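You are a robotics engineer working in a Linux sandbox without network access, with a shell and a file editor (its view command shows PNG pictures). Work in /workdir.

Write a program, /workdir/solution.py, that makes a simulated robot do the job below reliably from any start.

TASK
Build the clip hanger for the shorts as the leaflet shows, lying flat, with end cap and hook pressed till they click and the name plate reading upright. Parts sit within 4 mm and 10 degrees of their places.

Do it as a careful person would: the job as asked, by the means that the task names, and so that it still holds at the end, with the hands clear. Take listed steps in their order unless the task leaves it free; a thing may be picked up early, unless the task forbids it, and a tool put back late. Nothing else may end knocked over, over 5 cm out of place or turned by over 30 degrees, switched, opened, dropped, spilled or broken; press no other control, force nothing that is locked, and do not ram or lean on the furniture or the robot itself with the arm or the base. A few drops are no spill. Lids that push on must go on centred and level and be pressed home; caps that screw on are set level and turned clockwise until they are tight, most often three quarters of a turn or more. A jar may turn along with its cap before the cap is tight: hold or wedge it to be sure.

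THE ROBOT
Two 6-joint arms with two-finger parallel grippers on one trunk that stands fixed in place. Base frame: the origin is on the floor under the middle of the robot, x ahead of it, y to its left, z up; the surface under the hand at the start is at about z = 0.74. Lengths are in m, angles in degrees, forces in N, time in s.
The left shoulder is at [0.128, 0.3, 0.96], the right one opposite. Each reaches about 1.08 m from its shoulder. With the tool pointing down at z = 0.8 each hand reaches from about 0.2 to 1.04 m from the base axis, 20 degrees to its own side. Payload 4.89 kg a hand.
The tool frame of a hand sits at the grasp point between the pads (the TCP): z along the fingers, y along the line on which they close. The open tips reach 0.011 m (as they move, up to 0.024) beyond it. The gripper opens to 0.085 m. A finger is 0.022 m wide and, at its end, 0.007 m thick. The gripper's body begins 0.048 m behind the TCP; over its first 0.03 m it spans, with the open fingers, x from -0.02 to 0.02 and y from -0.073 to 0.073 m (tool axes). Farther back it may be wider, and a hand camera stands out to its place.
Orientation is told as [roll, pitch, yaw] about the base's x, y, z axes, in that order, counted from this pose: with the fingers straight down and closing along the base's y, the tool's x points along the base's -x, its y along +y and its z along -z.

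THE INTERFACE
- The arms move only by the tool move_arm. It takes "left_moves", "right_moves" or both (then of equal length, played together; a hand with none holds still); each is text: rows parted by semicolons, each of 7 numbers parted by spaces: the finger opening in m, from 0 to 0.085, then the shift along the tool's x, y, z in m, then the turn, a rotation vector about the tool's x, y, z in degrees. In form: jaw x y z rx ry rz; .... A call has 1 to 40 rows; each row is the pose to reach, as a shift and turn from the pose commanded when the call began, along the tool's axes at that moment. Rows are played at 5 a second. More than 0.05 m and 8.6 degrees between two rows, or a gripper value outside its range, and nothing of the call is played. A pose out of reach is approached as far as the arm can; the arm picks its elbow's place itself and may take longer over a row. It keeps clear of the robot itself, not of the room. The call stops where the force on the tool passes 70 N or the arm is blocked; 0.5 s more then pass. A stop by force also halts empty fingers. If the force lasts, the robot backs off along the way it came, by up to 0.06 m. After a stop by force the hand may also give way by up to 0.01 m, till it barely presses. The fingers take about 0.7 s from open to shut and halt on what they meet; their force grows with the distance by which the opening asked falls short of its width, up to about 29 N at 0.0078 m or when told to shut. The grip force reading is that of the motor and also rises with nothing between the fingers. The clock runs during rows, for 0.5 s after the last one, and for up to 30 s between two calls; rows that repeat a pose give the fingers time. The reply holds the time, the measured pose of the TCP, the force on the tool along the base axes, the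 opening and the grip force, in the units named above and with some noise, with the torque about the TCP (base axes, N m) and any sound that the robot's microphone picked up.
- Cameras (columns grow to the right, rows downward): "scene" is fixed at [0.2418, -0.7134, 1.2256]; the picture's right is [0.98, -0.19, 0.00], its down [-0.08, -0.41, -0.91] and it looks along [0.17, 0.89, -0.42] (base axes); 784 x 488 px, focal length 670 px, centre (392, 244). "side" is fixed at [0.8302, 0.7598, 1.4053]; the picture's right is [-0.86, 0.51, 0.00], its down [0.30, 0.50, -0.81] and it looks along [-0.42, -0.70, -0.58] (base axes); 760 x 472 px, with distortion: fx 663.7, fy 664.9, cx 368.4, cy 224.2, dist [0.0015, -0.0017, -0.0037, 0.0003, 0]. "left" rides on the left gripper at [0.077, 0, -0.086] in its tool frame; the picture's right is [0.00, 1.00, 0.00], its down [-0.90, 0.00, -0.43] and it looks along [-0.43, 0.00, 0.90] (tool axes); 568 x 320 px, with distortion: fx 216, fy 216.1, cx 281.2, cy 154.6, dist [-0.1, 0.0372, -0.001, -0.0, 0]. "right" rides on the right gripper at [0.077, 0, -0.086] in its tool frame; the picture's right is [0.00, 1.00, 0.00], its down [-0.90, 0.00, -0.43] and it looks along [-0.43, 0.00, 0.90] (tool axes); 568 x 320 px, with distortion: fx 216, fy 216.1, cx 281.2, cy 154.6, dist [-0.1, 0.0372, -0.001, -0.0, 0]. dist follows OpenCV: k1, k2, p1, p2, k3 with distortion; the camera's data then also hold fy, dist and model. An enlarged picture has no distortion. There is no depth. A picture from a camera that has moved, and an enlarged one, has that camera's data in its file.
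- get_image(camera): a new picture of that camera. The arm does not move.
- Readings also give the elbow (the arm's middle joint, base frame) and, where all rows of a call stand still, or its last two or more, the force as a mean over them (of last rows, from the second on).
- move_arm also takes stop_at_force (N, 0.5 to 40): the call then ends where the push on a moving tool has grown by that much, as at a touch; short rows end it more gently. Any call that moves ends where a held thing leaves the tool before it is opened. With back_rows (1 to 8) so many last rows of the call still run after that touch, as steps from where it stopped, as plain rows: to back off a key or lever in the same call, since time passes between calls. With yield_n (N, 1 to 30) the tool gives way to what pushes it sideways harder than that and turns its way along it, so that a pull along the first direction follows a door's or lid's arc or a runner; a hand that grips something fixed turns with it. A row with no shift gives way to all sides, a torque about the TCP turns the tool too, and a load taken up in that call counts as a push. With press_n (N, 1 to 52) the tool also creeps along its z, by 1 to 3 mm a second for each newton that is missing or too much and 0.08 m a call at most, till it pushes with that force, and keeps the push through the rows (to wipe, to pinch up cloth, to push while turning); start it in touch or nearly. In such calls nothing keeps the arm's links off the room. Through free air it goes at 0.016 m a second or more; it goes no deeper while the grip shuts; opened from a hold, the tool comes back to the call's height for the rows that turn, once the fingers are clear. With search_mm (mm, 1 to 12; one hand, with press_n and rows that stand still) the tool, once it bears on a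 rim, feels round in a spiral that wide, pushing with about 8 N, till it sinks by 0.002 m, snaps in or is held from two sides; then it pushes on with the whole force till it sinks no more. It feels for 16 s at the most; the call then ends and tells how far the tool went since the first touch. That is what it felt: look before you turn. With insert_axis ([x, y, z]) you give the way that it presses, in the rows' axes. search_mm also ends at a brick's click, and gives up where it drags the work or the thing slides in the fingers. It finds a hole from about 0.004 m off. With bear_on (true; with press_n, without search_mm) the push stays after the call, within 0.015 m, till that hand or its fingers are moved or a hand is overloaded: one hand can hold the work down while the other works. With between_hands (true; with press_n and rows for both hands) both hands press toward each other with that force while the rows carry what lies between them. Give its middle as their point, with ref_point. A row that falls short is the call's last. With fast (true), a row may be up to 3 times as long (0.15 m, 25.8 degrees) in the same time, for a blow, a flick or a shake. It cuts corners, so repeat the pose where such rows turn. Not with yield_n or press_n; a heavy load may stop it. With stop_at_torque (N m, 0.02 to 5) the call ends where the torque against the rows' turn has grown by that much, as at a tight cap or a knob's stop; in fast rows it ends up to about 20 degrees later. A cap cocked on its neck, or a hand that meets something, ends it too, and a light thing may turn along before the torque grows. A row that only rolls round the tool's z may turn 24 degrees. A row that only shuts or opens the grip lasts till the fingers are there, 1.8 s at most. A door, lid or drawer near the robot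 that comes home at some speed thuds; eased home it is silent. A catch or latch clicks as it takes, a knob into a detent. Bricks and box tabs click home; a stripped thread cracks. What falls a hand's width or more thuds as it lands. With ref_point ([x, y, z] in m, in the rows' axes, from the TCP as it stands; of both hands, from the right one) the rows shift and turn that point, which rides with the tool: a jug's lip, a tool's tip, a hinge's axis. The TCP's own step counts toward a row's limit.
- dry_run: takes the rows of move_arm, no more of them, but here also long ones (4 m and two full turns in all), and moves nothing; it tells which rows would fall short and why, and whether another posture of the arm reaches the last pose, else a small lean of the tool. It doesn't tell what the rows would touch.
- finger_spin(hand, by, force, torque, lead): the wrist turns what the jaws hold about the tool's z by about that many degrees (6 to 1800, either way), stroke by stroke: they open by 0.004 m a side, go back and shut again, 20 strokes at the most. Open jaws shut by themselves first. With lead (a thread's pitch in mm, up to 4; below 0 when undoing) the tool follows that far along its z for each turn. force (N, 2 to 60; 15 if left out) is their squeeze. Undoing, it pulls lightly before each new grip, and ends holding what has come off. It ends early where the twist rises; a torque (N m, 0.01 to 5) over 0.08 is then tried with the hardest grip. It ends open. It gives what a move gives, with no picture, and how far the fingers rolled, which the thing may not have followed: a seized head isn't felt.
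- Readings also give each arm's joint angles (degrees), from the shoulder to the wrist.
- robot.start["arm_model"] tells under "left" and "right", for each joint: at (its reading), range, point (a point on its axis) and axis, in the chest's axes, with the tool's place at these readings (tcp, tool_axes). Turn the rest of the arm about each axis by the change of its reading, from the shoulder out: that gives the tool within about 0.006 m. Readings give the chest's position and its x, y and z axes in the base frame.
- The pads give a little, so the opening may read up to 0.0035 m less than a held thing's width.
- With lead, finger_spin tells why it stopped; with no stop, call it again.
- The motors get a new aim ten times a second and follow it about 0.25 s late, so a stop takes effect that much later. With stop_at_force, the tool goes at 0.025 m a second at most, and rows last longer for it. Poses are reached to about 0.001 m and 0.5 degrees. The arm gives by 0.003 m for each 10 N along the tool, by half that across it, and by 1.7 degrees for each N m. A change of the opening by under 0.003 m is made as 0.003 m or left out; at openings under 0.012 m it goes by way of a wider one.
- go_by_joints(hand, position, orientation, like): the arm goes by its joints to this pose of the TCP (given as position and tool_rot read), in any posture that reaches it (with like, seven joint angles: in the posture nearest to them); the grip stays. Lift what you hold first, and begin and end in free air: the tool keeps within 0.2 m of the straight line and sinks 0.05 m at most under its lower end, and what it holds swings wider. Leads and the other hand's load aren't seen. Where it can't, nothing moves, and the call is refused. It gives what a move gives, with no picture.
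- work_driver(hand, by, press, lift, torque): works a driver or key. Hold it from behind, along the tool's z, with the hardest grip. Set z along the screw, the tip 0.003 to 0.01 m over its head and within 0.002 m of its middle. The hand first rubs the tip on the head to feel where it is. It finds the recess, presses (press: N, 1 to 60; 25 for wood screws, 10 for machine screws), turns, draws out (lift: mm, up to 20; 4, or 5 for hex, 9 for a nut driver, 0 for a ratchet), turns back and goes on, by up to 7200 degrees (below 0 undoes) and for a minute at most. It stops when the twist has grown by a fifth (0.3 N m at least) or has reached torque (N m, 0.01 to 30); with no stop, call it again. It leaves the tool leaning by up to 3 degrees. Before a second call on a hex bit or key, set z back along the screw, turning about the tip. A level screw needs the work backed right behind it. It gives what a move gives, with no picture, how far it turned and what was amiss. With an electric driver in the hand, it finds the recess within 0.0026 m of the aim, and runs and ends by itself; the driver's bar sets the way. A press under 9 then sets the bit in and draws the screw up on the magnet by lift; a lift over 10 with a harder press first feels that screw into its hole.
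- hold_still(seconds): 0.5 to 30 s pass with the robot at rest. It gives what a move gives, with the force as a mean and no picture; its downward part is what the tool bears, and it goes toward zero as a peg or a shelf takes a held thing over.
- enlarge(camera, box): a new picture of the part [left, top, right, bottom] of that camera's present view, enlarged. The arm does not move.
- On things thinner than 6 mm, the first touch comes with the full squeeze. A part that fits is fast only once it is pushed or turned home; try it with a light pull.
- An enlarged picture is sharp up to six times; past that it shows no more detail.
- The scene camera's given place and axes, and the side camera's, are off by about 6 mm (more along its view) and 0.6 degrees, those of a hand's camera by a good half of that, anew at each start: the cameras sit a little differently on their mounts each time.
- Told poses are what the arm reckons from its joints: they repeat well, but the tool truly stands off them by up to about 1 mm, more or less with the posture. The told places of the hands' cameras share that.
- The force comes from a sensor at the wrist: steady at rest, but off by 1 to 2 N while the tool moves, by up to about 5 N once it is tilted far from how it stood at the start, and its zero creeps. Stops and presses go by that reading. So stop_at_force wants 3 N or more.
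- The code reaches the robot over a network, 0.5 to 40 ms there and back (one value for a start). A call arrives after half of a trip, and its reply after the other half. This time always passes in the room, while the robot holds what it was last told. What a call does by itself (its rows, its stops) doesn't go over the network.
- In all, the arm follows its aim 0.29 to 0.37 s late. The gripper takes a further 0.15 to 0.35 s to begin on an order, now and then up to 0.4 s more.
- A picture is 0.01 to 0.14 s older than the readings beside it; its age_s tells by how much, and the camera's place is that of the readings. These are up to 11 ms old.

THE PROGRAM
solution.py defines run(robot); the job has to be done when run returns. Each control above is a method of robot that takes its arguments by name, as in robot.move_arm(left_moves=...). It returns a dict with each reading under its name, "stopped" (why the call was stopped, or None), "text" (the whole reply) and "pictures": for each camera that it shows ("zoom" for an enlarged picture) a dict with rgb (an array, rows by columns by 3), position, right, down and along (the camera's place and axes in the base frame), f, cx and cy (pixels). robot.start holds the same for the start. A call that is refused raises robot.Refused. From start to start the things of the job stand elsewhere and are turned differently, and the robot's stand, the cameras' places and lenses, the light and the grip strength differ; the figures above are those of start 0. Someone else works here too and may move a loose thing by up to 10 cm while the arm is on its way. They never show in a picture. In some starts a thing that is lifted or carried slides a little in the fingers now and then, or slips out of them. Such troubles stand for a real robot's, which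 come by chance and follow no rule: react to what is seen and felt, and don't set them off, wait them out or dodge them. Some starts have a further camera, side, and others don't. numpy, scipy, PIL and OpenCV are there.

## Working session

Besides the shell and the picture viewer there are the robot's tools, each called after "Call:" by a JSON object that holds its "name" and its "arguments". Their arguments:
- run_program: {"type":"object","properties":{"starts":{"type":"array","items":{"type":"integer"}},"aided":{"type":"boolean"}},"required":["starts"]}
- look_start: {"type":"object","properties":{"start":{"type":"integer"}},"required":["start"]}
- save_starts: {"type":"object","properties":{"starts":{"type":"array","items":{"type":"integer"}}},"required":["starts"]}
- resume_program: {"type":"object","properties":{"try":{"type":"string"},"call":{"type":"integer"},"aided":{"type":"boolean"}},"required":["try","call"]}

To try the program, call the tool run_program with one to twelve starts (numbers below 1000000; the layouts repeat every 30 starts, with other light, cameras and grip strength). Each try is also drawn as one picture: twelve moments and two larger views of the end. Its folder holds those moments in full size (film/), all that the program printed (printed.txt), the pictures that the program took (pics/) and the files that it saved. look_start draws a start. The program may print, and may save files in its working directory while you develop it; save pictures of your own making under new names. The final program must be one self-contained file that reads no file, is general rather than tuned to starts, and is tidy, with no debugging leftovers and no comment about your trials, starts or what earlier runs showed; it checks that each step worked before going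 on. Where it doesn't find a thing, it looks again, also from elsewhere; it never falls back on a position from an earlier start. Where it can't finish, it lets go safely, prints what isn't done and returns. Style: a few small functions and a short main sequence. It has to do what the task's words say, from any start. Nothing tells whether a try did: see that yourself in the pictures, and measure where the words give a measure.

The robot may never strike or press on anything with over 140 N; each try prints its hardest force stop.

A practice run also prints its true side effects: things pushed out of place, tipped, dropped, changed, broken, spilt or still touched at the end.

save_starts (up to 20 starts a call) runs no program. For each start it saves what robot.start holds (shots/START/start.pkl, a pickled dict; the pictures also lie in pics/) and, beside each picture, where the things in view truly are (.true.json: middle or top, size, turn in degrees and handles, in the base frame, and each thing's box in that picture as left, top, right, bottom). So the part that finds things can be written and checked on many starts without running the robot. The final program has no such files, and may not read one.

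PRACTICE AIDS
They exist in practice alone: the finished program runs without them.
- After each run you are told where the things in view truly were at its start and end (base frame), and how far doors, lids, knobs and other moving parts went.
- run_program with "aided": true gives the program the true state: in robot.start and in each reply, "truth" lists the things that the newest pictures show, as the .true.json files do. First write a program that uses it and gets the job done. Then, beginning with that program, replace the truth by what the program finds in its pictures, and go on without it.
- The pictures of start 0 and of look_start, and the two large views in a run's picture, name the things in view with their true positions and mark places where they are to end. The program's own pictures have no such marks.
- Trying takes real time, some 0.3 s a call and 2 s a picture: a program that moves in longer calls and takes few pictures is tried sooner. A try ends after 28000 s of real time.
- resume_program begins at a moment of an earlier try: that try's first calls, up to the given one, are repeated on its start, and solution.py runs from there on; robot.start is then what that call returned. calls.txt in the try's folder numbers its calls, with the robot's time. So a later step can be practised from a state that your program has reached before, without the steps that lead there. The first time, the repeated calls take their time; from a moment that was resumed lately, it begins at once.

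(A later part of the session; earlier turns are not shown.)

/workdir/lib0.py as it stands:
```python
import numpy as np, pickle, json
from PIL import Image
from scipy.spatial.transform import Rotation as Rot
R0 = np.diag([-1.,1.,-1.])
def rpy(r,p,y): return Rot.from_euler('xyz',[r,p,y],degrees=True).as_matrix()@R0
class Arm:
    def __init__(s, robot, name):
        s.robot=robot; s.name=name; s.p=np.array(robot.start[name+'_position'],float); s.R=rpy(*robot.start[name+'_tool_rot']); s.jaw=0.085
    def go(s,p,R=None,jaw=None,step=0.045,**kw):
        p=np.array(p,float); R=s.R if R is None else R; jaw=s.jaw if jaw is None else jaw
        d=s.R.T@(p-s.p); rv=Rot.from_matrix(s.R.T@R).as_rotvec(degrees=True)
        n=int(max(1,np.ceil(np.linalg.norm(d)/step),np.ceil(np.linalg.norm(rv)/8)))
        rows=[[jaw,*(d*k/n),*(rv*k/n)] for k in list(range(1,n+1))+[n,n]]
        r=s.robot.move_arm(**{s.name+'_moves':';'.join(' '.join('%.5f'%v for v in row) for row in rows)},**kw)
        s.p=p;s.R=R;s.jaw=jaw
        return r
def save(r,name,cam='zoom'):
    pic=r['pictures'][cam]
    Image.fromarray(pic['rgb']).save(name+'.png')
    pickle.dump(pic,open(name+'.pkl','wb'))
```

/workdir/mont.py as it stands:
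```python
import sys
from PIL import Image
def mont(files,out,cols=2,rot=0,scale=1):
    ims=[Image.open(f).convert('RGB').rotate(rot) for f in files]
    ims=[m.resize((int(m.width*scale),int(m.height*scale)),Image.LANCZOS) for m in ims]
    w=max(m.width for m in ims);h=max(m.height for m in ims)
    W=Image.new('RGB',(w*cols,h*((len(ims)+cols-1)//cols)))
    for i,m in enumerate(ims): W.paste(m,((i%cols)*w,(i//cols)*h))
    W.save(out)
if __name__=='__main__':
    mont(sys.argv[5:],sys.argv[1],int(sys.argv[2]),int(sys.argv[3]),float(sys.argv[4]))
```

View /workdir/pics/m.png

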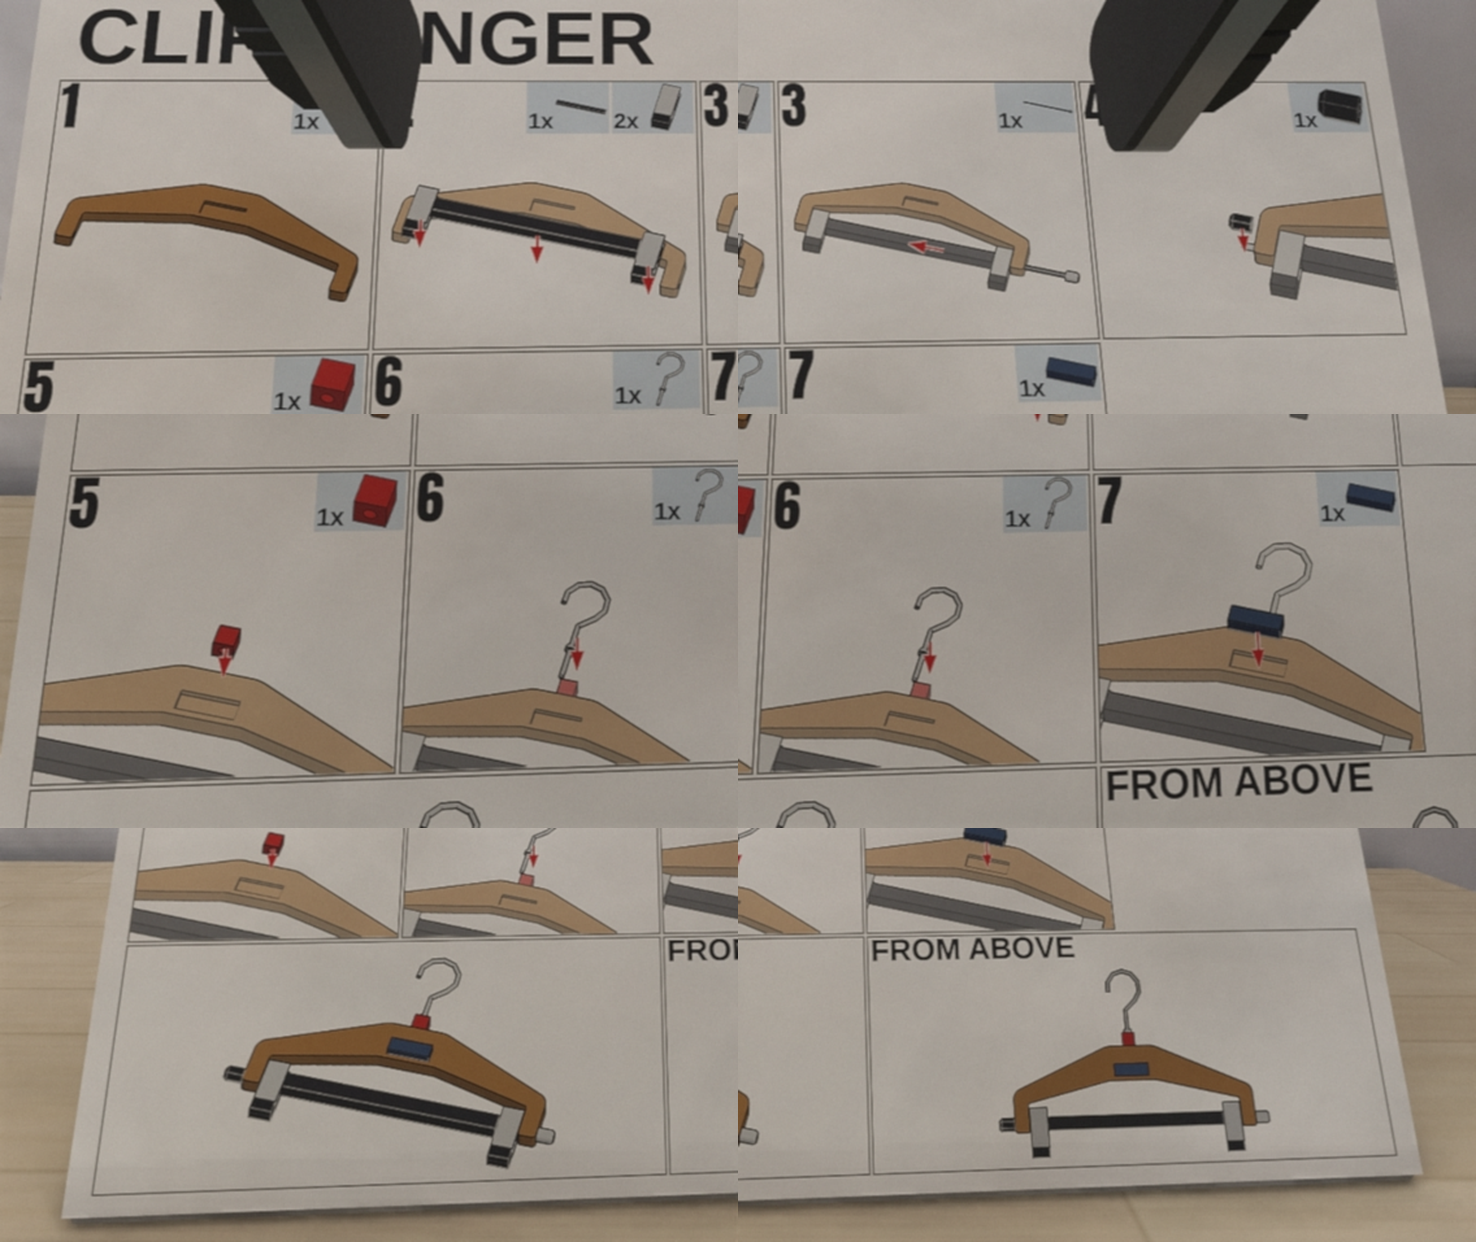

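View /workdir/pics/m2.png

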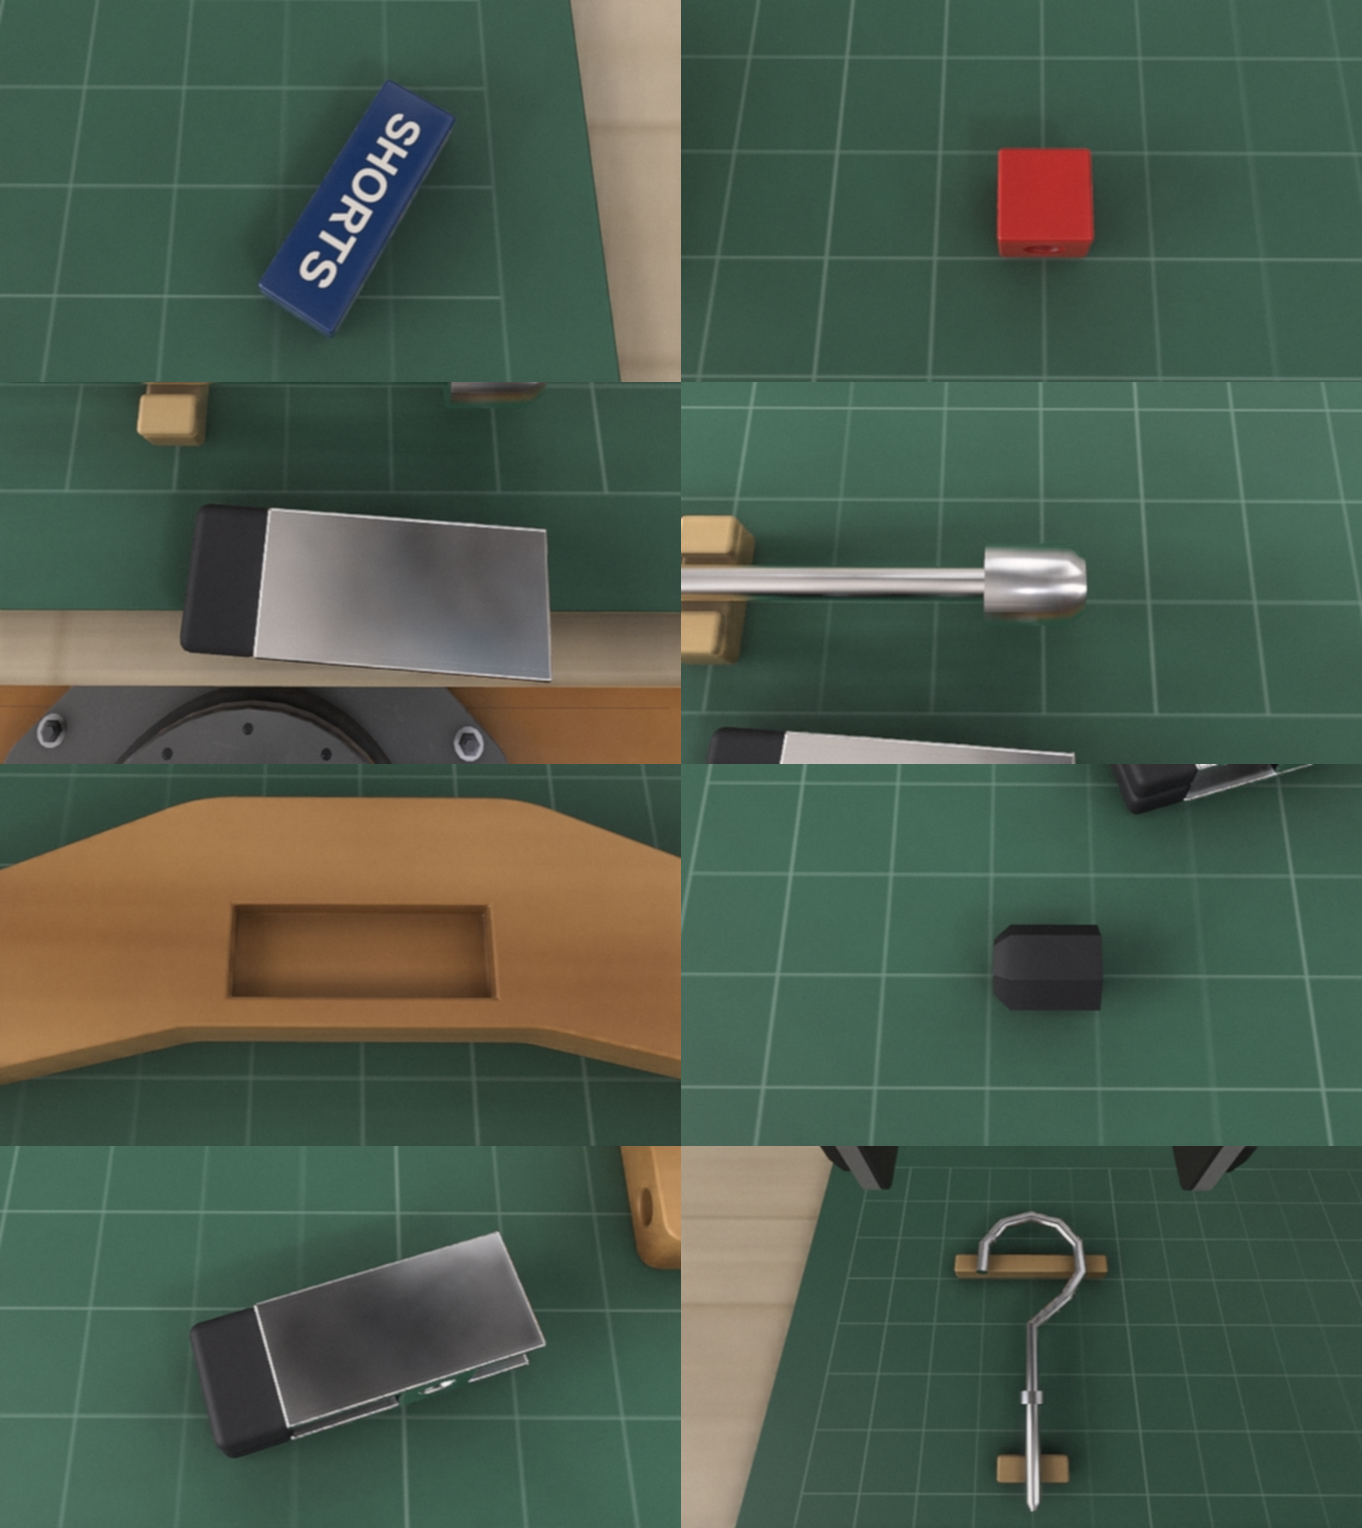

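```bash
cd /workdir; python3 - <<'EOF'
import json,glob,pickle
for s in range(20):
    T={}
    for f in glob.glob(f'shots/{s}/pics/*.true.json'):
        for t in json.load(open(f))['things']:
            T[(t['name'],tuple(t['centre']))]=t
    st=pickle.load(open(f'shots/{s}/start.pkl','rb'))
    print('---',s,st['left_position'],st['right_position'],st['left_tool_rot'],st['right_tool_rot'],st['chest position'],list(st['pictures']), st['pictures']['scene']['position'], st['pictures']['left']['f'],st['pictures']['left']['rgb'].shape)
    if s<8:
      for k in sorted(T):
        t=T[k]; print('  ',t['name'],t['centre'],t['size'],t['yaw'],t['tilt'],t['foot_top_z'])
EOF
python3 mont.py pics/m.png 3 0 0.75 shots/{1,2,3,4,5,6,7,8,9,10,11,12}/pics/000_scene.png
```

```text
--- 0 [0.4783, 0.5036, 1.0623] [0.5603, 0.0181, 0.9979] [0.0, 0.0, -0.1] [0.0, -0.1, 0.0] [-0.0, 0.0001, 0.9599] ['scene', 'right', 'left', 'side'] [ 0.2418 -0.7134  1.2256] 216.0 (320, 568, 3)
   clip hanger leaflet [0.771, 0.079, 0.873] [0.42, 0.193, 0.265] -87.0 0 [0.74, 1.005]
   green project board [0.432, 0.08, 0.75] [0.68, 0.42, 0.02] -90.0 0 [0.74, 0.76]
   hanger rod [0.262, 0.06, 0.759] [0.014, 0.014, 0.335] -180.0 90 [0.752, 0.766]
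   name plate [0.577, -0.215, 0.752] [0.044, 0.015, 0.012] 149.0 0 [0.746, 0.758]
   non-slip sleeve [0.317, 0.11, 0.754] [0.016, 0.016, 0.222] 178.0 90 [0.746, 0.762]
   rod end cap [0.322, 0.33, 0.753] [0.014, 0.016, 0.019] 90.0 90 [0.746, 0.759]
   size cube [0.41, -0.16, 0.754] [0.016, 0.016, 0.016] -90.0 90 [0.746, 0.762]
   swivel hook [0.534, 0.32, 0.756] [0.047, 0.01, 0.112] -90.0 90 [0.751, 0.761]
   waistband clip [0.226, -0.075, 0.754] [0.022, 0.058, 0.016] 176.0 0 [0.746, 0.762]
   waistband clip [0.373, 0.288, 0.754] [0.022, 0.058, 0.016] -163.0 0 [0.746, 0.762]
   wooden hanger frame [0.44, 0.08, 0.754] [0.306, 0.016, 0.1] -90.0 90 [0.746, 0.762]
--- 1 [0.5481, 0.3412, 1.0803] [0.5474, -0.1209, 1.0006] [-0.1, 0.0, 0.1] [0.0, 0.0, 0.0] [-0.0, -0.0, 0.9599] ['scene', 'right', 'left', 'side'] [ 0.2332 -0.8346  1.2093] 216.0 (320, 568, 3)
   clip hanger leaflet [0.815, 0.003, 0.873] [0.42, 0.193, 0.265] -89.0 0 [0.74, 1.005]
   green project board [0.482, -0.02, 0.75] [0.68, 0.42, 0.02] -90.0 0 [0.74, 0.76]
   hanger rod [0.312, -0.039, 0.759] [0.014, 0.014, 0.335] -180.0 90 [0.752, 0.766]
   name plate [0.539, -0.333, 0.752] [0.044, 0.015, 0.012] 133.0 0 [0.746, 0.758]
   non-slip sleeve [0.367, 0.01, 0.754] [0.016, 0.016, 0.222] 176.0 90 [0.746, 0.762]
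   rod end cap [0.372, 0.23, 0.753] [0.014, 0.016, 0.019] 90.0 90 [0.746, 0.759]
   size cube [0.46, -0.26, 0.754] [0.016, 0.016, 0.016] -90.0 90 [0.746, 0.762]
   swivel hook [0.584, 0.22, 0.756] [0.047, 0.01, 0.112] -90.0 90 [0.751, 0.761]
   waistband clip [0.389, -0.377, 0.752] [0.022, 0.058, 0.016] -42.0 8 [0.74, 0.763]
   waistband clip [0.433, 0.311, 0.754] [0.022, 0.058, 0.016] -167.0 0 [0.746, 0.762]
   wooden hanger frame [0.49, -0.02, 0.754] [0.306, 0.016, 0.1] -90.0 90 [0.746, 0.762]
--- 2 [0.5522, 0.3693, 1.0174] [0.551, -0.1029, 1.0487] [0.0, 0.0, 0.0] [0.0, 0.0, 0.0] [0.0001, -0.0001, 0.96] ['scene', 'right', 'left', 'side'] [ 0.2156 -0.7562  1.1552] 216.0 (320, 568, 3)
   clip hanger leaflet [0.812, 0.032, 0.873] [0.42, 0.193, 0.265] -90.0 0 [0.74, 1.005]
   green project board [0.482, 0.03, 0.75] [0.68, 0.42, 0.02] -90.0 0 [0.74, 0.76]
   hanger rod [0.312, 0.01, 0.759] [0.014, 0.014, 0.335] -180.0 90 [0.752, 0.766]
   name plate [0.476, -0.159, 0.752] [0.044, 0.015, 0.012] 9.0 0 [0.746, 0.758]
   non-slip sleeve [0.367, 0.06, 0.754] [0.016, 0.016, 0.222] 176.0 90 [0.746, 0.762]
   rod end cap [0.372, 0.28, 0.753] [0.014, 0.016, 0.019] 90.0 90 [0.746, 0.759]
   size cube [0.46, -0.21, 0.754] [0.016, 0.016, 0.016] -90.0 90 [0.746, 0.762]
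   swivel hook [0.584, 0.27, 0.756] [0.047, 0.01, 0.112] -90.0 90 [0.751, 0.761]
   waistband clip [0.305, 0.305, 0.754] [0.022, 0.058, 0.016] -8.0 0 [0.746, 0.762]
   waistband clip [0.659, -0.159, 0.754] [0.022, 0.058, 0.016] -40.0 0 [0.746, 0.762]
   wooden hanger frame [0.49, 0.03, 0.754] [0.306, 0.016, 0.1] -90.0 90 [0.746, 0.762]
--- 3 [0.6935, 0.377, 1.0323] [0.6584, -0.1522, 1.027] [0.0, 0.0, 0.0] [0.0, 0.0, 0.0] [0.0001, 0.0001, 0.96] ['scene', 'right', 'left', 'side'] [ 0.1174 -0.7499  1.2406] 216.0 (320, 568, 3)
   clip hanger leaflet [0.825, 0.029, 0.873] [0.42, 0.193, 0.265] -94.0 0 [0.74, 1.005]
   green project board [0.482, 0.03, 0.75] [0.68, 0.42, 0.02] -90.0 0 [0.74, 0.76]
   hanger rod [0.312, 0.01, 0.759] [0.014, 0.014, 0.335] -180.0 90 [0.752, 0.766]
   name plate [0.507, -0.305, 0.752] [0.044, 0.015, 0.012] 16.0 0 [0.746, 0.758]
   non-slip sleeve [0.367, 0.06, 0.754] [0.016, 0.016, 0.222] -176.0 90 [0.746, 0.762]
   rod end cap [0.372, 0.28, 0.753] [0.014, 0.016, 0.019] 90.0 90 [0.746, 0.759]
   size cube [0.46, -0.21, 0.754] [0.016, 0.016, 0.016] -90.0 90 [0.746, 0.762]
   swivel hook [0.584, 0.27, 0.756] [0.047, 0.01, 0.112] -90.0 90 [0.751, 0.761]
   waistband clip [0.513, -0.199, 0.754] [0.022, 0.058, 0.016] -33.0 0 [0.746, 0.762]
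   waistband clip [0.65, 0.167, 0.754] [0.022, 0.058, 0.016] -15.0 0 [0.746, 0.762]
   wooden hanger frame [0.49, 0.03, 0.754] [0.306, 0.016, 0.1] -90.0 90 [0.746, 0.762]
--- 4 [0.6421, 0.2825, 1.0503] [0.517, -0.2163, 1.0528] [0.0, 0.1, 0.0] [0.0, 0.0, 0.0] [-0.0001, -0.0, 0.96] ['scene', 'right', 'left', 'side'] [ 0.1417 -0.7398  1.2412] 216.0 (320, 568, 3)
   green project board [0.582, -0.07, 0.75] [0.68, 0.42, 0.02] -90.0 0 [0.74, 0.76]
   hanger rod [0.412, -0.09, 0.759] [0.014, 0.014, 0.335] -180.0 90 [0.752, 0.766]
   name plate [0.693, -0.342, 0.752] [0.044, 0.015, 0.012] -120.0 0 [0.746, 0.758]
   non-slip sleeve [0.467, -0.04, 0.754] [0.016, 0.016, 0.222] 171.0 90 [0.746, 0.762]
   rod end cap [0.472, 0.18, 0.753] [0.014, 0.016, 0.019] 90.0 90 [0.746, 0.759]
   size cube [0.56, -0.31, 0.754] [0.016, 0.016, 0.016] -90.0 90 [0.746, 0.762]
   swivel hook [0.684, 0.17, 0.756] [0.047, 0.01, 0.112] -90.0 90 [0.751, 0.761]
   waistband clip [0.643, 0.261, 0.754] [0.022, 0.058, 0.016] 151.0 0 [0.746, 0.762]
   waistband clip [0.733, -0.199, 0.754] [0.022, 0.058, 0.016] -50.0 0 [0.746, 0.762]
   wooden hanger frame [0.59, -0.07, 0.754] [0.306, 0.016, 0.1] -90.0 90 [0.746, 0.762]
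--- 5 [0.5056, 0.3319, 1.0701] [0.5352, -0.1673, 1.0853] [0.0, 0.0, 0.0] [0.0, 0.0, 0.0] [-0.0, -0.0002, 0.9601] ['scene', 'right', 'left', 'side'] [ 0.2254 -0.7578  1.1542] 216.0 (320, 568, 3)
   clip hanger leaflet [0.766, -0.021, 0.873] [0.42, 0.193, 0.265] -91.0 0 [0.74, 1.005]
   green project board [0.432, -0.02, 0.75] [0.68, 0.42, 0.02] -90.0 0 [0.74, 0.76]
   hanger rod [0.262, -0.04, 0.759] [0.014, 0.014, 0.335] -180.0 90 [0.752, 0.766]
   name plate [0.602, -0.178, 0.752] [0.044, 0.015, 0.012] -139.0 0 [0.746, 0.758]
   non-slip sleeve [0.317, 0.01, 0.754] [0.016, 0.016, 0.222] 172.0 90 [0.746, 0.762]
   rod end cap [0.322, 0.23, 0.753] [0.014, 0.016, 0.019] 90.0 90 [0.746, 0.759]
   size cube [0.41, -0.26, 0.754] [0.016, 0.016, 0.016] -90.0 90 [0.746, 0.762]
   swivel hook [0.534, 0.22, 0.756] [0.047, 0.01, 0.112] -90.0 90 [0.751, 0.761]
   waistband clip [0.524, -0.229, 0.754] [0.022, 0.058, 0.016] -53.0 0 [0.746, 0.762]
   waistband clip [0.599, 0.293, 0.754] [0.022, 0.058, 0.016] 57.0 0 [0.746, 0.762]
   wooden hanger frame [0.44, -0.02, 0.754] [0.306, 0.016, 0.1] -90.0 90 [0.746, 0.762]
--- 6 [0.6716, 0.3044, 1.0397] [0.6254, -0.2503, 1.0447] [0.0, 0.0, 0.0] [0.0, 0.0, 0.0] [-0.0002, -0.0, 0.9599] ['scene', 'right', 'left', 'side'] [ 0.066  -0.7505  1.151 ] 216.0 (320, 568, 3)
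   clip hanger leaflet [0.823, -0.101, 0.873] [0.42, 0.193, 0.265] -94.0 0 [0.74, 1.005]
   green project board [0.482, -0.07, 0.75] [0.68, 0.42, 0.02] -90.0 0 [0.74, 0.76]
   hanger rod [0.312, -0.09, 0.759] [0.014, 0.014, 0.335] -180.0 90 [0.752, 0.766]
   name plate [0.665, -0.249, 0.752] [0.044, 0.015, 0.012] 79.0 0 [0.746, 0.758]
   non-slip sleeve [0.367, -0.04, 0.754] [0.016, 0.016, 0.222] 172.0 90 [0.746, 0.762]
   rod end cap [0.372, 0.18, 0.753] [0.014, 0.016, 0.019] 90.0 90 [0.746, 0.759]
   size cube [0.46, -0.31, 0.754] [0.016, 0.016, 0.016] -90.0 90 [0.746, 0.762]
   swivel hook [0.584, 0.17, 0.756] [0.047, 0.01, 0.112] -90.0 90 [0.751, 0.761]
   waistband clip [0.558, 0.253, 0.754] [0.022, 0.058, 0.016] 164.0 0 [0.746, 0.762]
   waistband clip [0.595, -0.259, 0.754] [0.022, 0.058, 0.016] -26.0 0 [0.746, 0.762]
   wooden hanger frame [0.49, -0.07, 0.754] [0.306, 0.016, 0.1] -90.0 90 [0.746, 0.762]
--- 7 [0.6283, 0.37, 1.061] [0.5477, -0.1184, 1.0167] [0.0, 0.0, 0.0] [-0.1, 0.1, 0.1] [0.0, 0.0, 0.96] ['scene', 'right', 'left', 'side'] [0.0671 0.8249 1.2047] 216.0 (320, 568, 3)
   clip hanger leaflet [0.767, 0.038, 0.873] [0.42, 0.193, 0.265] -90.0 0 [0.74, 1.005]
   green project board [0.432, 0.03, 0.75] [0.68, 0.42, 0.02] -90.0 0 [0.74, 0.76]
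   hanger rod [0.262, 0.01, 0.759] [0.014, 0.014, 0.335] -180.0 90 [0.752, 0.766]
   name plate [0.352, -0.168, 0.752] [0.044, 0.015, 0.012] 95.0 0 [0.746, 0.758]
   non-slip sleeve [0.317, 0.06, 0.754] [0.016, 0.016, 0.222] -177.0 90 [0.746, 0.762]
   rod end cap [0.322, 0.28, 0.753] [0.014, 0.016, 0.019] 90.0 90 [0.746, 0.759]
   size cube [0.41, -0.21, 0.754] [0.016, 0.016, 0.016] -90.0 90 [0.746, 0.762]
   swivel hook [0.534, 0.27, 0.756] [0.047, 0.01, 0.112] -90.0 90 [0.751, 0.761]
   waistband clip [0.269, -0.271, 0.754] [0.022, 0.058, 0.016] -5.0 0 [0.746, 0.762]
   waistband clip [0.54, 0.152, 0.754] [0.022, 0.058, 0.016] 136.0 0 [0.746, 0.762]
   wooden hanger frame [0.44, 0.03, 0.754] [0.306, 0.016, 0.1] -90.0 90 [0.746, 0.762]
--- 8 [0.6744, 0.4244, 1.0826] [0.6266, -0.0842, 0.9957] [0.0, 0.0, 0.0] [0.1, 0.0, 0.0] [0.0, 0.0, 0.96] ['scene', 'right', 'left', 'side'] [ 0.0731 -0.7463  1.201 ] 216.0 (320, 568, 3)
--- 9 [0.6149, 0.3184, 0.9889] [0.5495, -0.1105, 1.0125] [0.0, 0.0, 0.0] [0.0, 0.0, 0.0] [-0.0001, 0.0, 0.9599] ['scene', 'right', 'left', 'side'] [ 0.0716 -0.7224  1.2504] 216.0 (320, 568, 3)
--- 10 [0.632, 0.468, 1.0893] [0.551, -0.0997, 0.999] [0.0, 0.0, 0.0] [0.0, 0.1, 0.1] [-0.0, -0.0, 0.96] ['scene', 'right', 'left', 'side'] [ 0.1534 -0.6873  1.2664] 216.0 (320, 568, 3)
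--- 11 [0.6493, 0.2989, 1.0313] [0.6543, -0.2934, 1.0882] [0.0, 0.0, 0.1] [0.0, 0.0, 0.1] [-0.0001, -0.0002, 0.96] ['scene', 'right', 'left', 'side'] [ 0.0707 -0.7831  1.2135] 216.0 (320, 568, 3)
--- 12 [0.5661, 0.3137, 1.0428] [0.5452, -0.1278, 1.0834] [-0.1, 0.1, 0.1] [0.0, 0.0, 0.1] [-0.0, -0.0001, 0.96] ['scene', 'right', 'left', 'side'] [ 0.1547 -0.8043  1.2003] 216.0 (320, 568, 3)
--- 13 [0.6523, 0.422, 0.9983] [0.5457, -0.1285, 1.0722] [0.0, 0.0, -0.1] [0.0, 0.0, 0.0] [-0.0001, 0.0001, 0.9599] ['scene', 'right', 'left', 'side'] [ 0.1106 -0.7429  1.1682] 216.0 (320, 568, 3)
--- 14 [0.6566, 0.3088, 1.0453] [0.5474, -0.121, 1.0409] [0.0, 0.0, 0.1] [0.0, 0.0, 0.0] [-0.0, -0.0, 0.9602] ['scene', 'right', 'left', 'side'] [0.0865 0.7792 1.2004] 216.0 (320, 568, 3)
--- 15 [0.5231, 0.2016, 1.082] [0.6839, -0.2615, 0.9958] [0.0, 0.0, 0.0] [0.0, 0.0, 0.0] [0.0002, 0.0002, 0.96] ['scene', 'right', 'left', 'side'] [ 0.1688 -0.7181  1.138 ] 216.0 (320, 568, 3)
--- 16 [0.5212, 0.2054, 1.0027] [0.5269, -0.1908, 1.0718] [0.0, 0.0, 0.0] [0.0, 0.0, 0.0] [0.0001, 0.0002, 0.9602] ['scene', 'right', 'left', 'side'] [ 0.2156 -0.863   1.1281] 216.0 (320, 568, 3)
--- 17 [0.5341, 0.1693, 1.0926] [0.5853, -0.3196, 1.0759] [0.0, 0.1, 0.1] [0.1, 0.1, 0.1] [0.0001, 0.0001, 0.96] ['scene', 'right', 'left', 'side'] [ 0.0149 -0.8365  1.0753] 216.0 (320, 568, 3)
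--- 18 [0.6153, 0.4781, 1.0574] [0.5566, -0.0702, 1.0783] [0.0, 0.0, 0.0] [0.0, -0.1, 0.1] [0.0001, 0.0001, 0.9599] ['scene', 'right', 'left', 'side'] [ 0.2561 -0.8076  1.0586] 216.0 (320, 568, 3)
--- 19 [0.6454, 0.2818, 1.0528] [0.6442, -0.2119, 0.9956] [0.0, 0.0, -0.1] [0.0, 0.0, 0.0] [-0.0002, -0.0001, 0.9599] ['scene', 'right', 'left', 'side'] [0.2392 0.7809 1.1272] 216.0 (320, 568, 3)
```

View /workdir/pics/m.png

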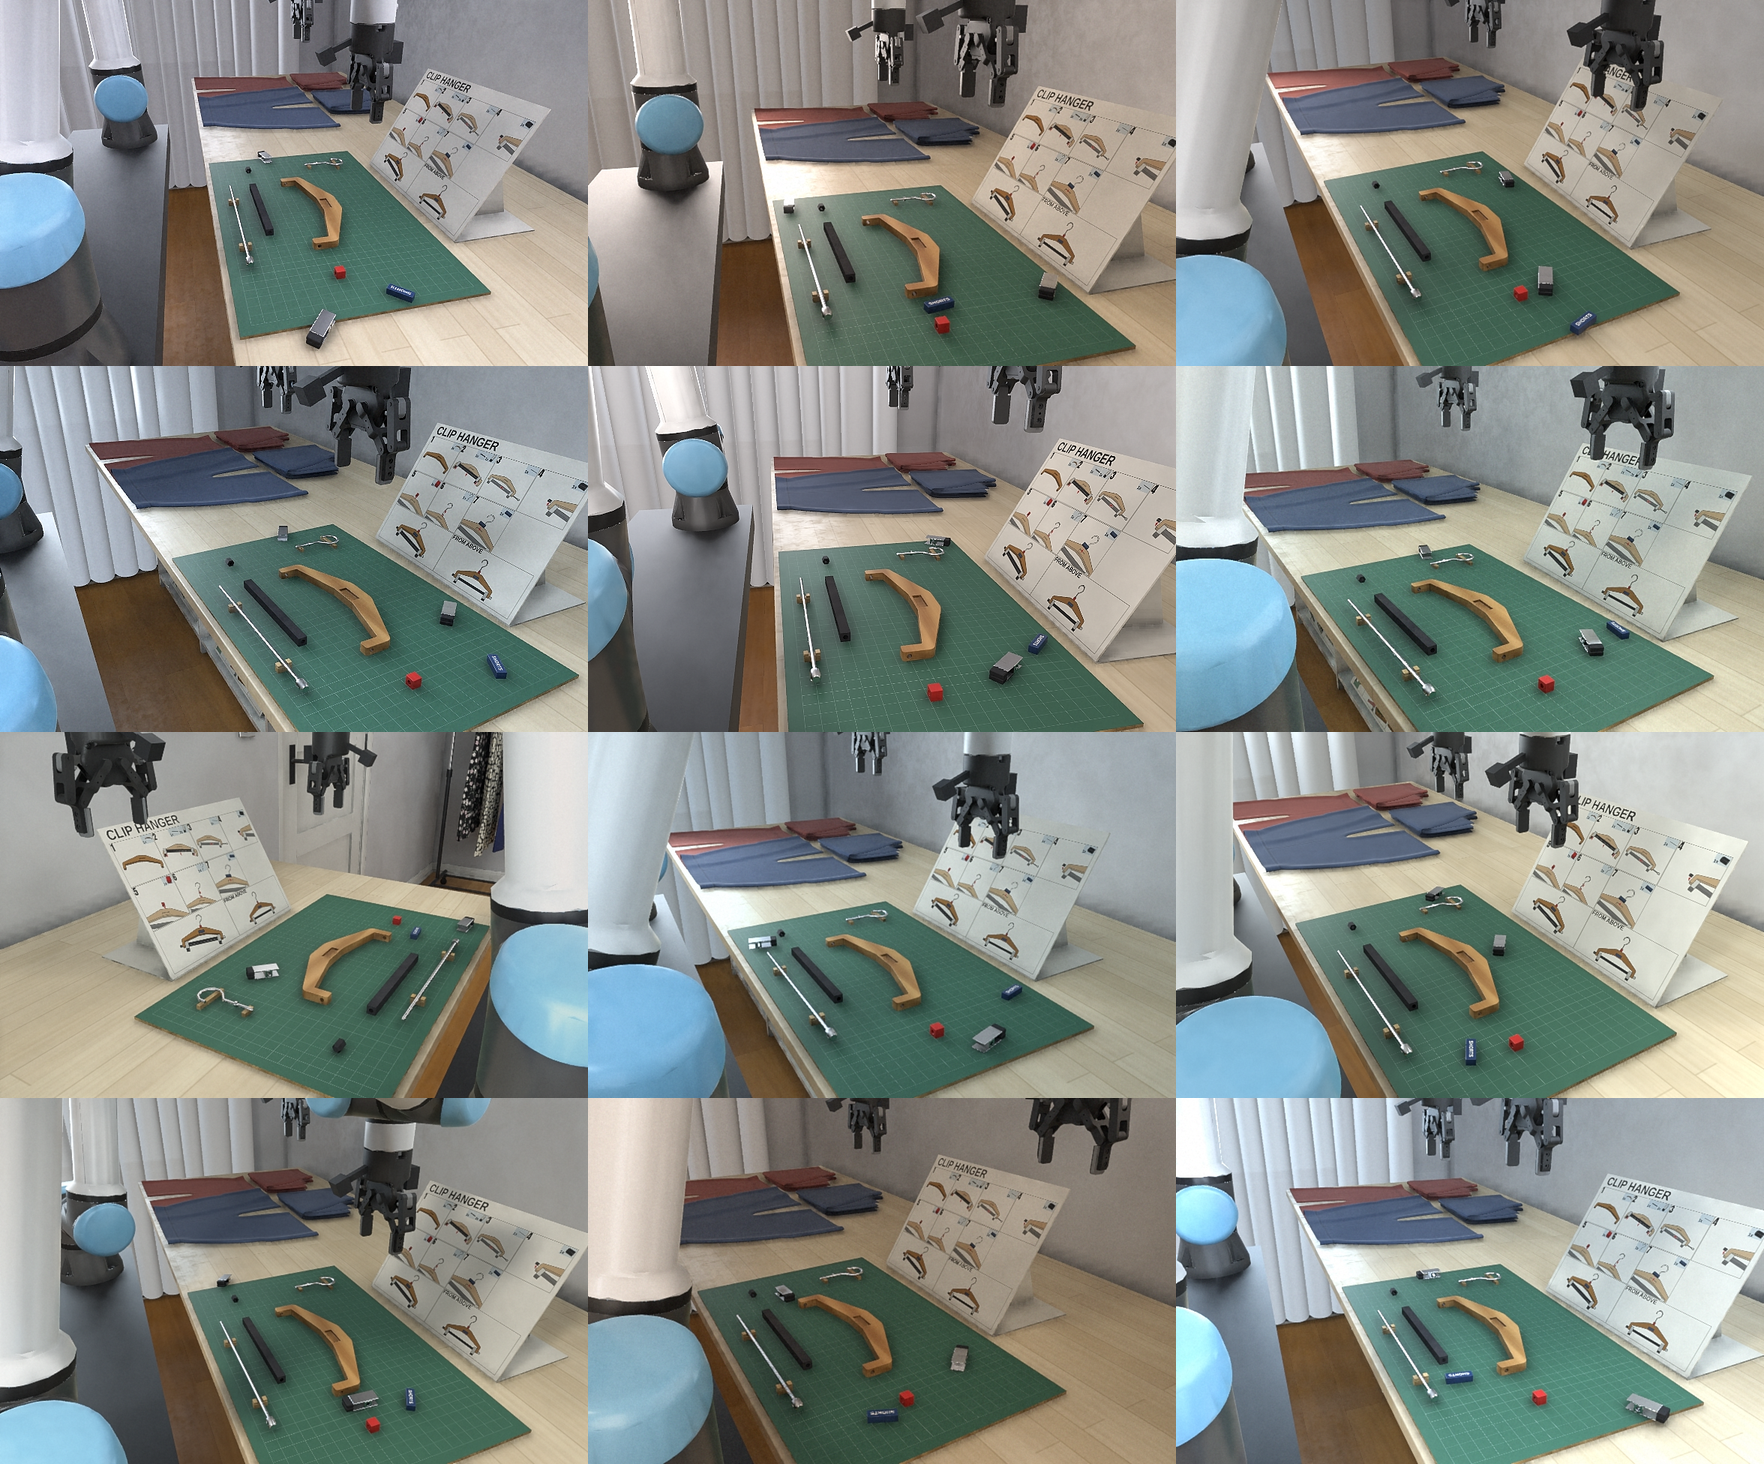

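```bash
cd /workdir; python3 - <<'EOF'
import json,glob,pickle
for s in range(20):
    T={}
    for f in glob.glob(f'shots/{s}/pics/*.true.json'):
        for t in json.load(open(f))['things']:
            T[(t['name'],tuple(t['centre']))]=t
    F=[t for t in T.values() if 'frame' in t['name']][0]['centre']
    print(s,F,' | '.join('%s %.3f %.3f %.3f y%d t%d'%(t['name'][-6:],t['centre'][0]-F[0],t['centre'][1]-F[1],t['centre'][2],t['yaw'],t['tilt']) for k,t in sorted(T.items()) if t['name'] in('waistband clip','name plate','non-slip sleeve','clip hanger leaflet')))
EOF
cat lib0.py > solution.py; cat >> solution.py <<'EOF'
def zoom_at(robot,cam,P,name,half=30):
    pic=robot.get_image(camera=cam)['pictures'][cam]
    d=np.array(P)-pic['position']; z=d@pic['along']; x=d@pic['right']/z; y=d@pic['down']/z
    r2=x*x+y*y; k=1+pic['dist'][0]*r2+pic['dist'][1]*r2*r2
    u=pic['cx']+pic['f']*x*k; v=pic['cy']+pic['f']*y*k
    b=[max(0,u-half*1.7),max(0,v-half),min(568,u+half*1.7),min(320,v+half)]
    r=robot.enlarge(camera=cam,box=[int(q) for q in b]); print(name,r['text']); save(r,name)
def aim(A,P,yaw,pitch,dist):
    R=Rot.from_euler('z',yaw,degrees=True).as_matrix()@rpy(0,pitch,0)
    al=R@np.array([-0.43,0,0.903]); cam=np.array(P)-dist*al
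    p=cam-R@np.array([0.077,0,-0.086])
    print(p)
    assert p[2]>0.80
    return A.go(p,R)
def run(robot):
    R=Arm(robot,'right'); L=Arm(robot,'left')
    R.go([0.45,-0.1,0.95])
    for n,P,yaw,pitch,dist in [('legR',[0.40,-0.073,0.754],90,-30,0.16),('sleeveR',[0.317,0.0,0.754],90,-30,0.18),('head',[0.262,-0.1,0.759],90,-30,0.16),('cube',[0.41,-0.16,0.754],0,-30,0.16),
        ('neck',[0.49,0.08,0.754],170,-25,0.17),('hookhole',[0.49,0.08,0.754],170,-35,0.16)]:
        try:
            R.go(R.p*[1,1,0]+[0,0,0.92])
            aim(R,P,yaw,pitch,dist); zoom_at(robot,'right',P,n)
        except Exception as e: print(n,e)
    R.go([0.45,-0.3,1.0],rpy(0,0,0))
    for n,P,yaw,pitch,dist in [('clipside',[0.373,0.288,0.754],17,-35,0.16),('clipend',[0.373,0.288,0.754],107,-35,0.2),('cap',[0.322,0.33,0.753],90,-35,0.16),('tip',[0.262,0.22,0.759],0,-20,0.15),('hooktip',[0.49,0.32,0.756],90,-20,0.15),('hook',[0.53,0.32,0.756],90,-35,0.25)]:
        try:
            L.go(L.p*[1,1,0]+[0,0,0.92])
            aim(L,P,yaw,pitch,dist); zoom_at(robot,'left',P,n)
        except Exception as e: print(n,e)
    L.go([0.45,0.4,1.0],rpy(0,0,0))
    for jaw in (0.085,0.05,0.03,0.022,0.016,0.008,0.0):
        R.go([0.55,-0.1,0.78],rpy(0,0,0),jaw=jaw)
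        r=R.go([0.55,-0.1,0.75],stop_at_force=4,step=0.002)
        print(jaw,r['stopped'],r['right_position'],r['right_force'],r['right_width'])
        r=robot.hold_still(seconds=0.5); print(r['right_position'],r['right_force'])
        R.p=np.array(r['right_position'])
        R.go([0.55,-0.1,0.78])
        save(robot.get_image(camera='right'),'fing%d'%(jaw*1000),'right')
    print(r['text'])
EOF
```

```text
0 [0.44, 0.08, 0.754] eaflet 0.331 -0.001 0.873 y-87 t0 |  plate 0.137 -0.295 0.752 y149 t0 | sleeve -0.123 0.030 0.754 y178 t90 | d clip -0.214 -0.155 0.754 y176 t0 | d clip -0.067 0.208 0.754 y-163 t0
1 [0.49, -0.02, 0.754] eaflet 0.325 0.023 0.873 y-89 t0 |  plate 0.049 -0.313 0.752 y133 t0 | sleeve -0.123 0.030 0.754 y176 t90 | d clip -0.101 -0.357 0.752 y-42 t8 | d clip -0.057 0.331 0.754 y-167 t0
2 [0.49, 0.03, 0.754] eaflet 0.322 0.002 0.873 y-90 t0 |  plate -0.014 -0.189 0.752 y9 t0 | sleeve -0.123 0.030 0.754 y176 t90 | d clip -0.185 0.275 0.754 y-8 t0 | d clip 0.169 -0.189 0.754 y-40 t0
3 [0.49, 0.03, 0.754] eaflet 0.335 -0.001 0.873 y-94 t0 |  plate 0.017 -0.335 0.752 y16 t0 | sleeve -0.123 0.030 0.754 y-176 t90 | d clip 0.023 -0.229 0.754 y-33 t0 | d clip 0.160 0.137 0.754 y-15 t0
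4 [0.59, -0.07, 0.754]  plate 0.103 -0.272 0.752 y-120 t0 | sleeve -0.123 0.030 0.754 y171 t90 | d clip 0.053 0.331 0.754 y151 t0 | d clip 0.143 -0.129 0.754 y-50 t0
5 [0.44, -0.02, 0.754] eaflet 0.326 -0.001 0.873 y-91 t0 |  plate 0.162 -0.158 0.752 y-139 t0 | sleeve -0.123 0.030 0.754 y172 t90 | d clip 0.084 -0.209 0.754 y-53 t0 | d clip 0.159 0.313 0.754 y57 t0
6 [0.49, -0.07, 0.754] eaflet 0.333 -0.031 0.873 y-94 t0 |  plate 0.175 -0.179 0.752 y79 t0 | sleeve -0.123 0.030 0.754 y172 t90 | d clip 0.068 0.323 0.754 y164 t0 | d clip 0.105 -0.189 0.754 y-26 t0
7 [0.44, 0.03, 0.754] eaflet 0.327 0.008 0.873 y-90 t0 |  plate -0.088 -0.198 0.752 y95 t0 | sleeve -0.123 0.030 0.754 y-177 t90 | d clip -0.171 -0.301 0.754 y-5 t0 | d clip 0.100 0.122 0.754 y136 t0
8 [0.49, 0.03, 0.754] eaflet 0.323 0.031 0.873 y-89 t0 |  plate 0.153 -0.204 0.752 y15 t0 | sleeve -0.123 0.030 0.754 y-179 t90 | d clip -0.169 0.215 0.754 y78 t0 | d clip 0.028 -0.293 0.754 y106 t0
9 [0.44, -0.02, 0.754] eaflet 0.321 -0.067 0.873 y-90 t0 |  plate -0.096 -0.220 0.752 y-121 t0 | sleeve -0.123 0.030 0.754 y168 t90 | d clip 0.107 0.013 0.754 y-38 t0 | d clip 0.110 0.303 0.754 y-57 t0
10 [0.49, -0.02, 0.754] eaflet 0.333 -0.016 0.873 y-89 t0 |  plate 0.062 -0.212 0.752 y-123 t0 | sleeve -0.123 0.030 0.754 y177 t90 | d clip -0.116 0.356 0.752 y-35 t8 | d clip -0.021 -0.184 0.754 y-94 t0Traceback (most recent call last):
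  File "<stdin>", line 7, in <module>
IndexError: list index out of range
```

Call:
{"name": "run_program", "arguments": {"starts": [0], "aided": true}}

```text
start 0: the program ran to its end; ended at 113 s after 86 calls; force stops 0; side effects: none; picture: runs/005_start0/film.png
truly, at the start (base frame, m): waistband clip middle [0.373, 0.288, 0.754], turned -163.0 degrees; waistband clip middle [0.226, -0.075, 0.754], turned 176.0 degrees; non-slip sleeve middle [0.317, 0.11, 0.754], turned 178.0 degrees; hanger rod middle [0.262, 0.06, 0.759], turned -180.0 degrees; size cube middle [0.41, -0.16, 0.754], turned -90.0 degrees; name plate middle [0.577, -0.215, 0.752], turned 149.0 degrees; rod end cap middle [0.322, 0.33, 0.753], turned 90.0 degrees; swivel hook middle [0.534, 0.32, 0.756], turned -90.0 degrees; wooden hanger frame middle [0.44, 0.08, 0.754], turned -90.0 degrees; clip hanger leaflet middle [0.771, 0.079, 0.873], turned -87.0 degrees; green project board middle [0.432, 0.08, 0.75], turned -90.0 degrees
truly, at the end (base frame, m): waistband clip middle [0.373, 0.288, 0.754], turned -162.0 degrees; waistband clip middle [0.226, -0.075, 0.754], turned 176.0 degrees; non-slip sleeve middle [0.317, 0.11, 0.754], turned 178.0 degrees; hanger rod middle [0.262, 0.061, 0.759], turned -180.0 degrees; size cube middle [0.41, -0.16, 0.754], turned -90.0 degrees; name plate middle [0.577, -0.215, 0.752], turned 149.0 degrees; rod end cap middle [0.322, 0.33, 0.753], turned 90.0 degrees; swivel hook middle [0.534, 0.32, 0.756], turned -90.0 degrees; wooden hanger frame middle [0.44, 0.08, 0.754], turned -90.0 degrees; green project board middle [0.432, 0.08, 0.75], turned -90.0 degrees; clip hanger leaflet middle [0.771, 0.079, 0.873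], turned -87.0 degrees
d): the force on the tool changed by as much as was asked; the commanded pose now lies on the row's line, as far along as the tool got [0.5513, -0.0971, 0.7567] [0.1, -0.7, 0.6] 0.0851
[0.5513, -0.0971, 0.7568] [0.2, -0.7, 0.2]
0.05 stopped in row 9 (right hand): the force on the tool changed by as much as was asked; the commanded pose now lies on the row's line, as far along as the tool got [0.5499, -0.1, 0.7667] [0.6, -0.8, 0.5] 0.0505
[0.5499, -0.0999, 0.7667] [0.6, -0.6, 0.3]
0.03 stopped in row 8 (right hand): the force on the tool changed by as much as was asked; the commanded pose now lies on the row's line, as far along as the tool got [0.5499, -0.1, 0.7693] [0.3, -0.2, 0.5] 0.0304
[0.5499, -0.1, 0.7693] [0.4, -0.5, 0.5]
0.022 stopped in row 8 (right hand): the force on the tool changed by as much as was asked; the commanded pose now lies on the row's line, as far along as the tool got [0.5503, -0.1002, 0.7699] [0.7, -0.5, 0.2] 0.0224
[0.5503, -0.1002, 0.7699] [0.7, -0.3, -0.4]
0.016 stopped in row 8 (right hand): the force on the tool changed by as much as was asked; the commanded pose now lies on the row's line, as far along as the tool got [0.5504, -0.1, 0.7699] [1.0, 0.3, 0.7] 0.0165
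[0.5504, -0.1, 0.7699] [0.8, 0.3, 0.3]
0.008 stopped in row 8 (right hand): the force on the tool changed by as much as was asked; the commanded pose now lies on the row's line, as far along as the tool got [0.5493, -0.0996, 0.77] [0.0, 0.0, 1.1] 0.0089
[0.5493, -0.0996, 0.77] [0.4, -0.3, 0.1]
0.0 stopped in row 8 (right hand): the force on the tool changed by as much as was asked; the commanded pose now lies on the row's line, as far along as the tool got [0.55, -0.0997, 0.7699] [0.8, 0.3, 0.2] 0.0
[0.55, -0.0997, 0.7699] [0.3, 0.3, 0.0]
t: 111.6
left_position: [0.5495, 0.4741, 1.0091]
left_tool_rot: [-2.7, 12.5, -6.1]
left_force: [-0.1, -0.7, 0.6]
left_mean force: [-0.35, -0.44, 0.49]
left_torque: [0.08, -0.04, -0.02]
left_width: 0.0851
left_finger_force: 0.1
left_joint angles: [-20.5, 7.6, 0.0, 99.4, 94.6, 93.1, -26.0]
left_elbow: [0.115, 0.433, 1.381]
right_position: [0.55, -0.0997, 0.7699]
right_tool_rot: [-0.1, 0.1, 0.1]
right_force: [0.3, 0.3, 0.0]
right_mean force: [0.5, 0.39, 0.1]
right_torque: [-0.05, 0.02, 0.0]
right_width: 0.0
right_finger_force: 23.6
right_joint angles: [20.0, 32.3, 0.0, 109.3, 141.4, 90.1, 19.9]
right_elbow: [0.2713, -0.3361, 1.319]
chest position: [-0.0, 0.0001, 0.9599]
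chest axes: [[1.0, 0.0, 0.0], [0.0, 1.0, 0.0], [0.0, 0.0, 1.0]]
```

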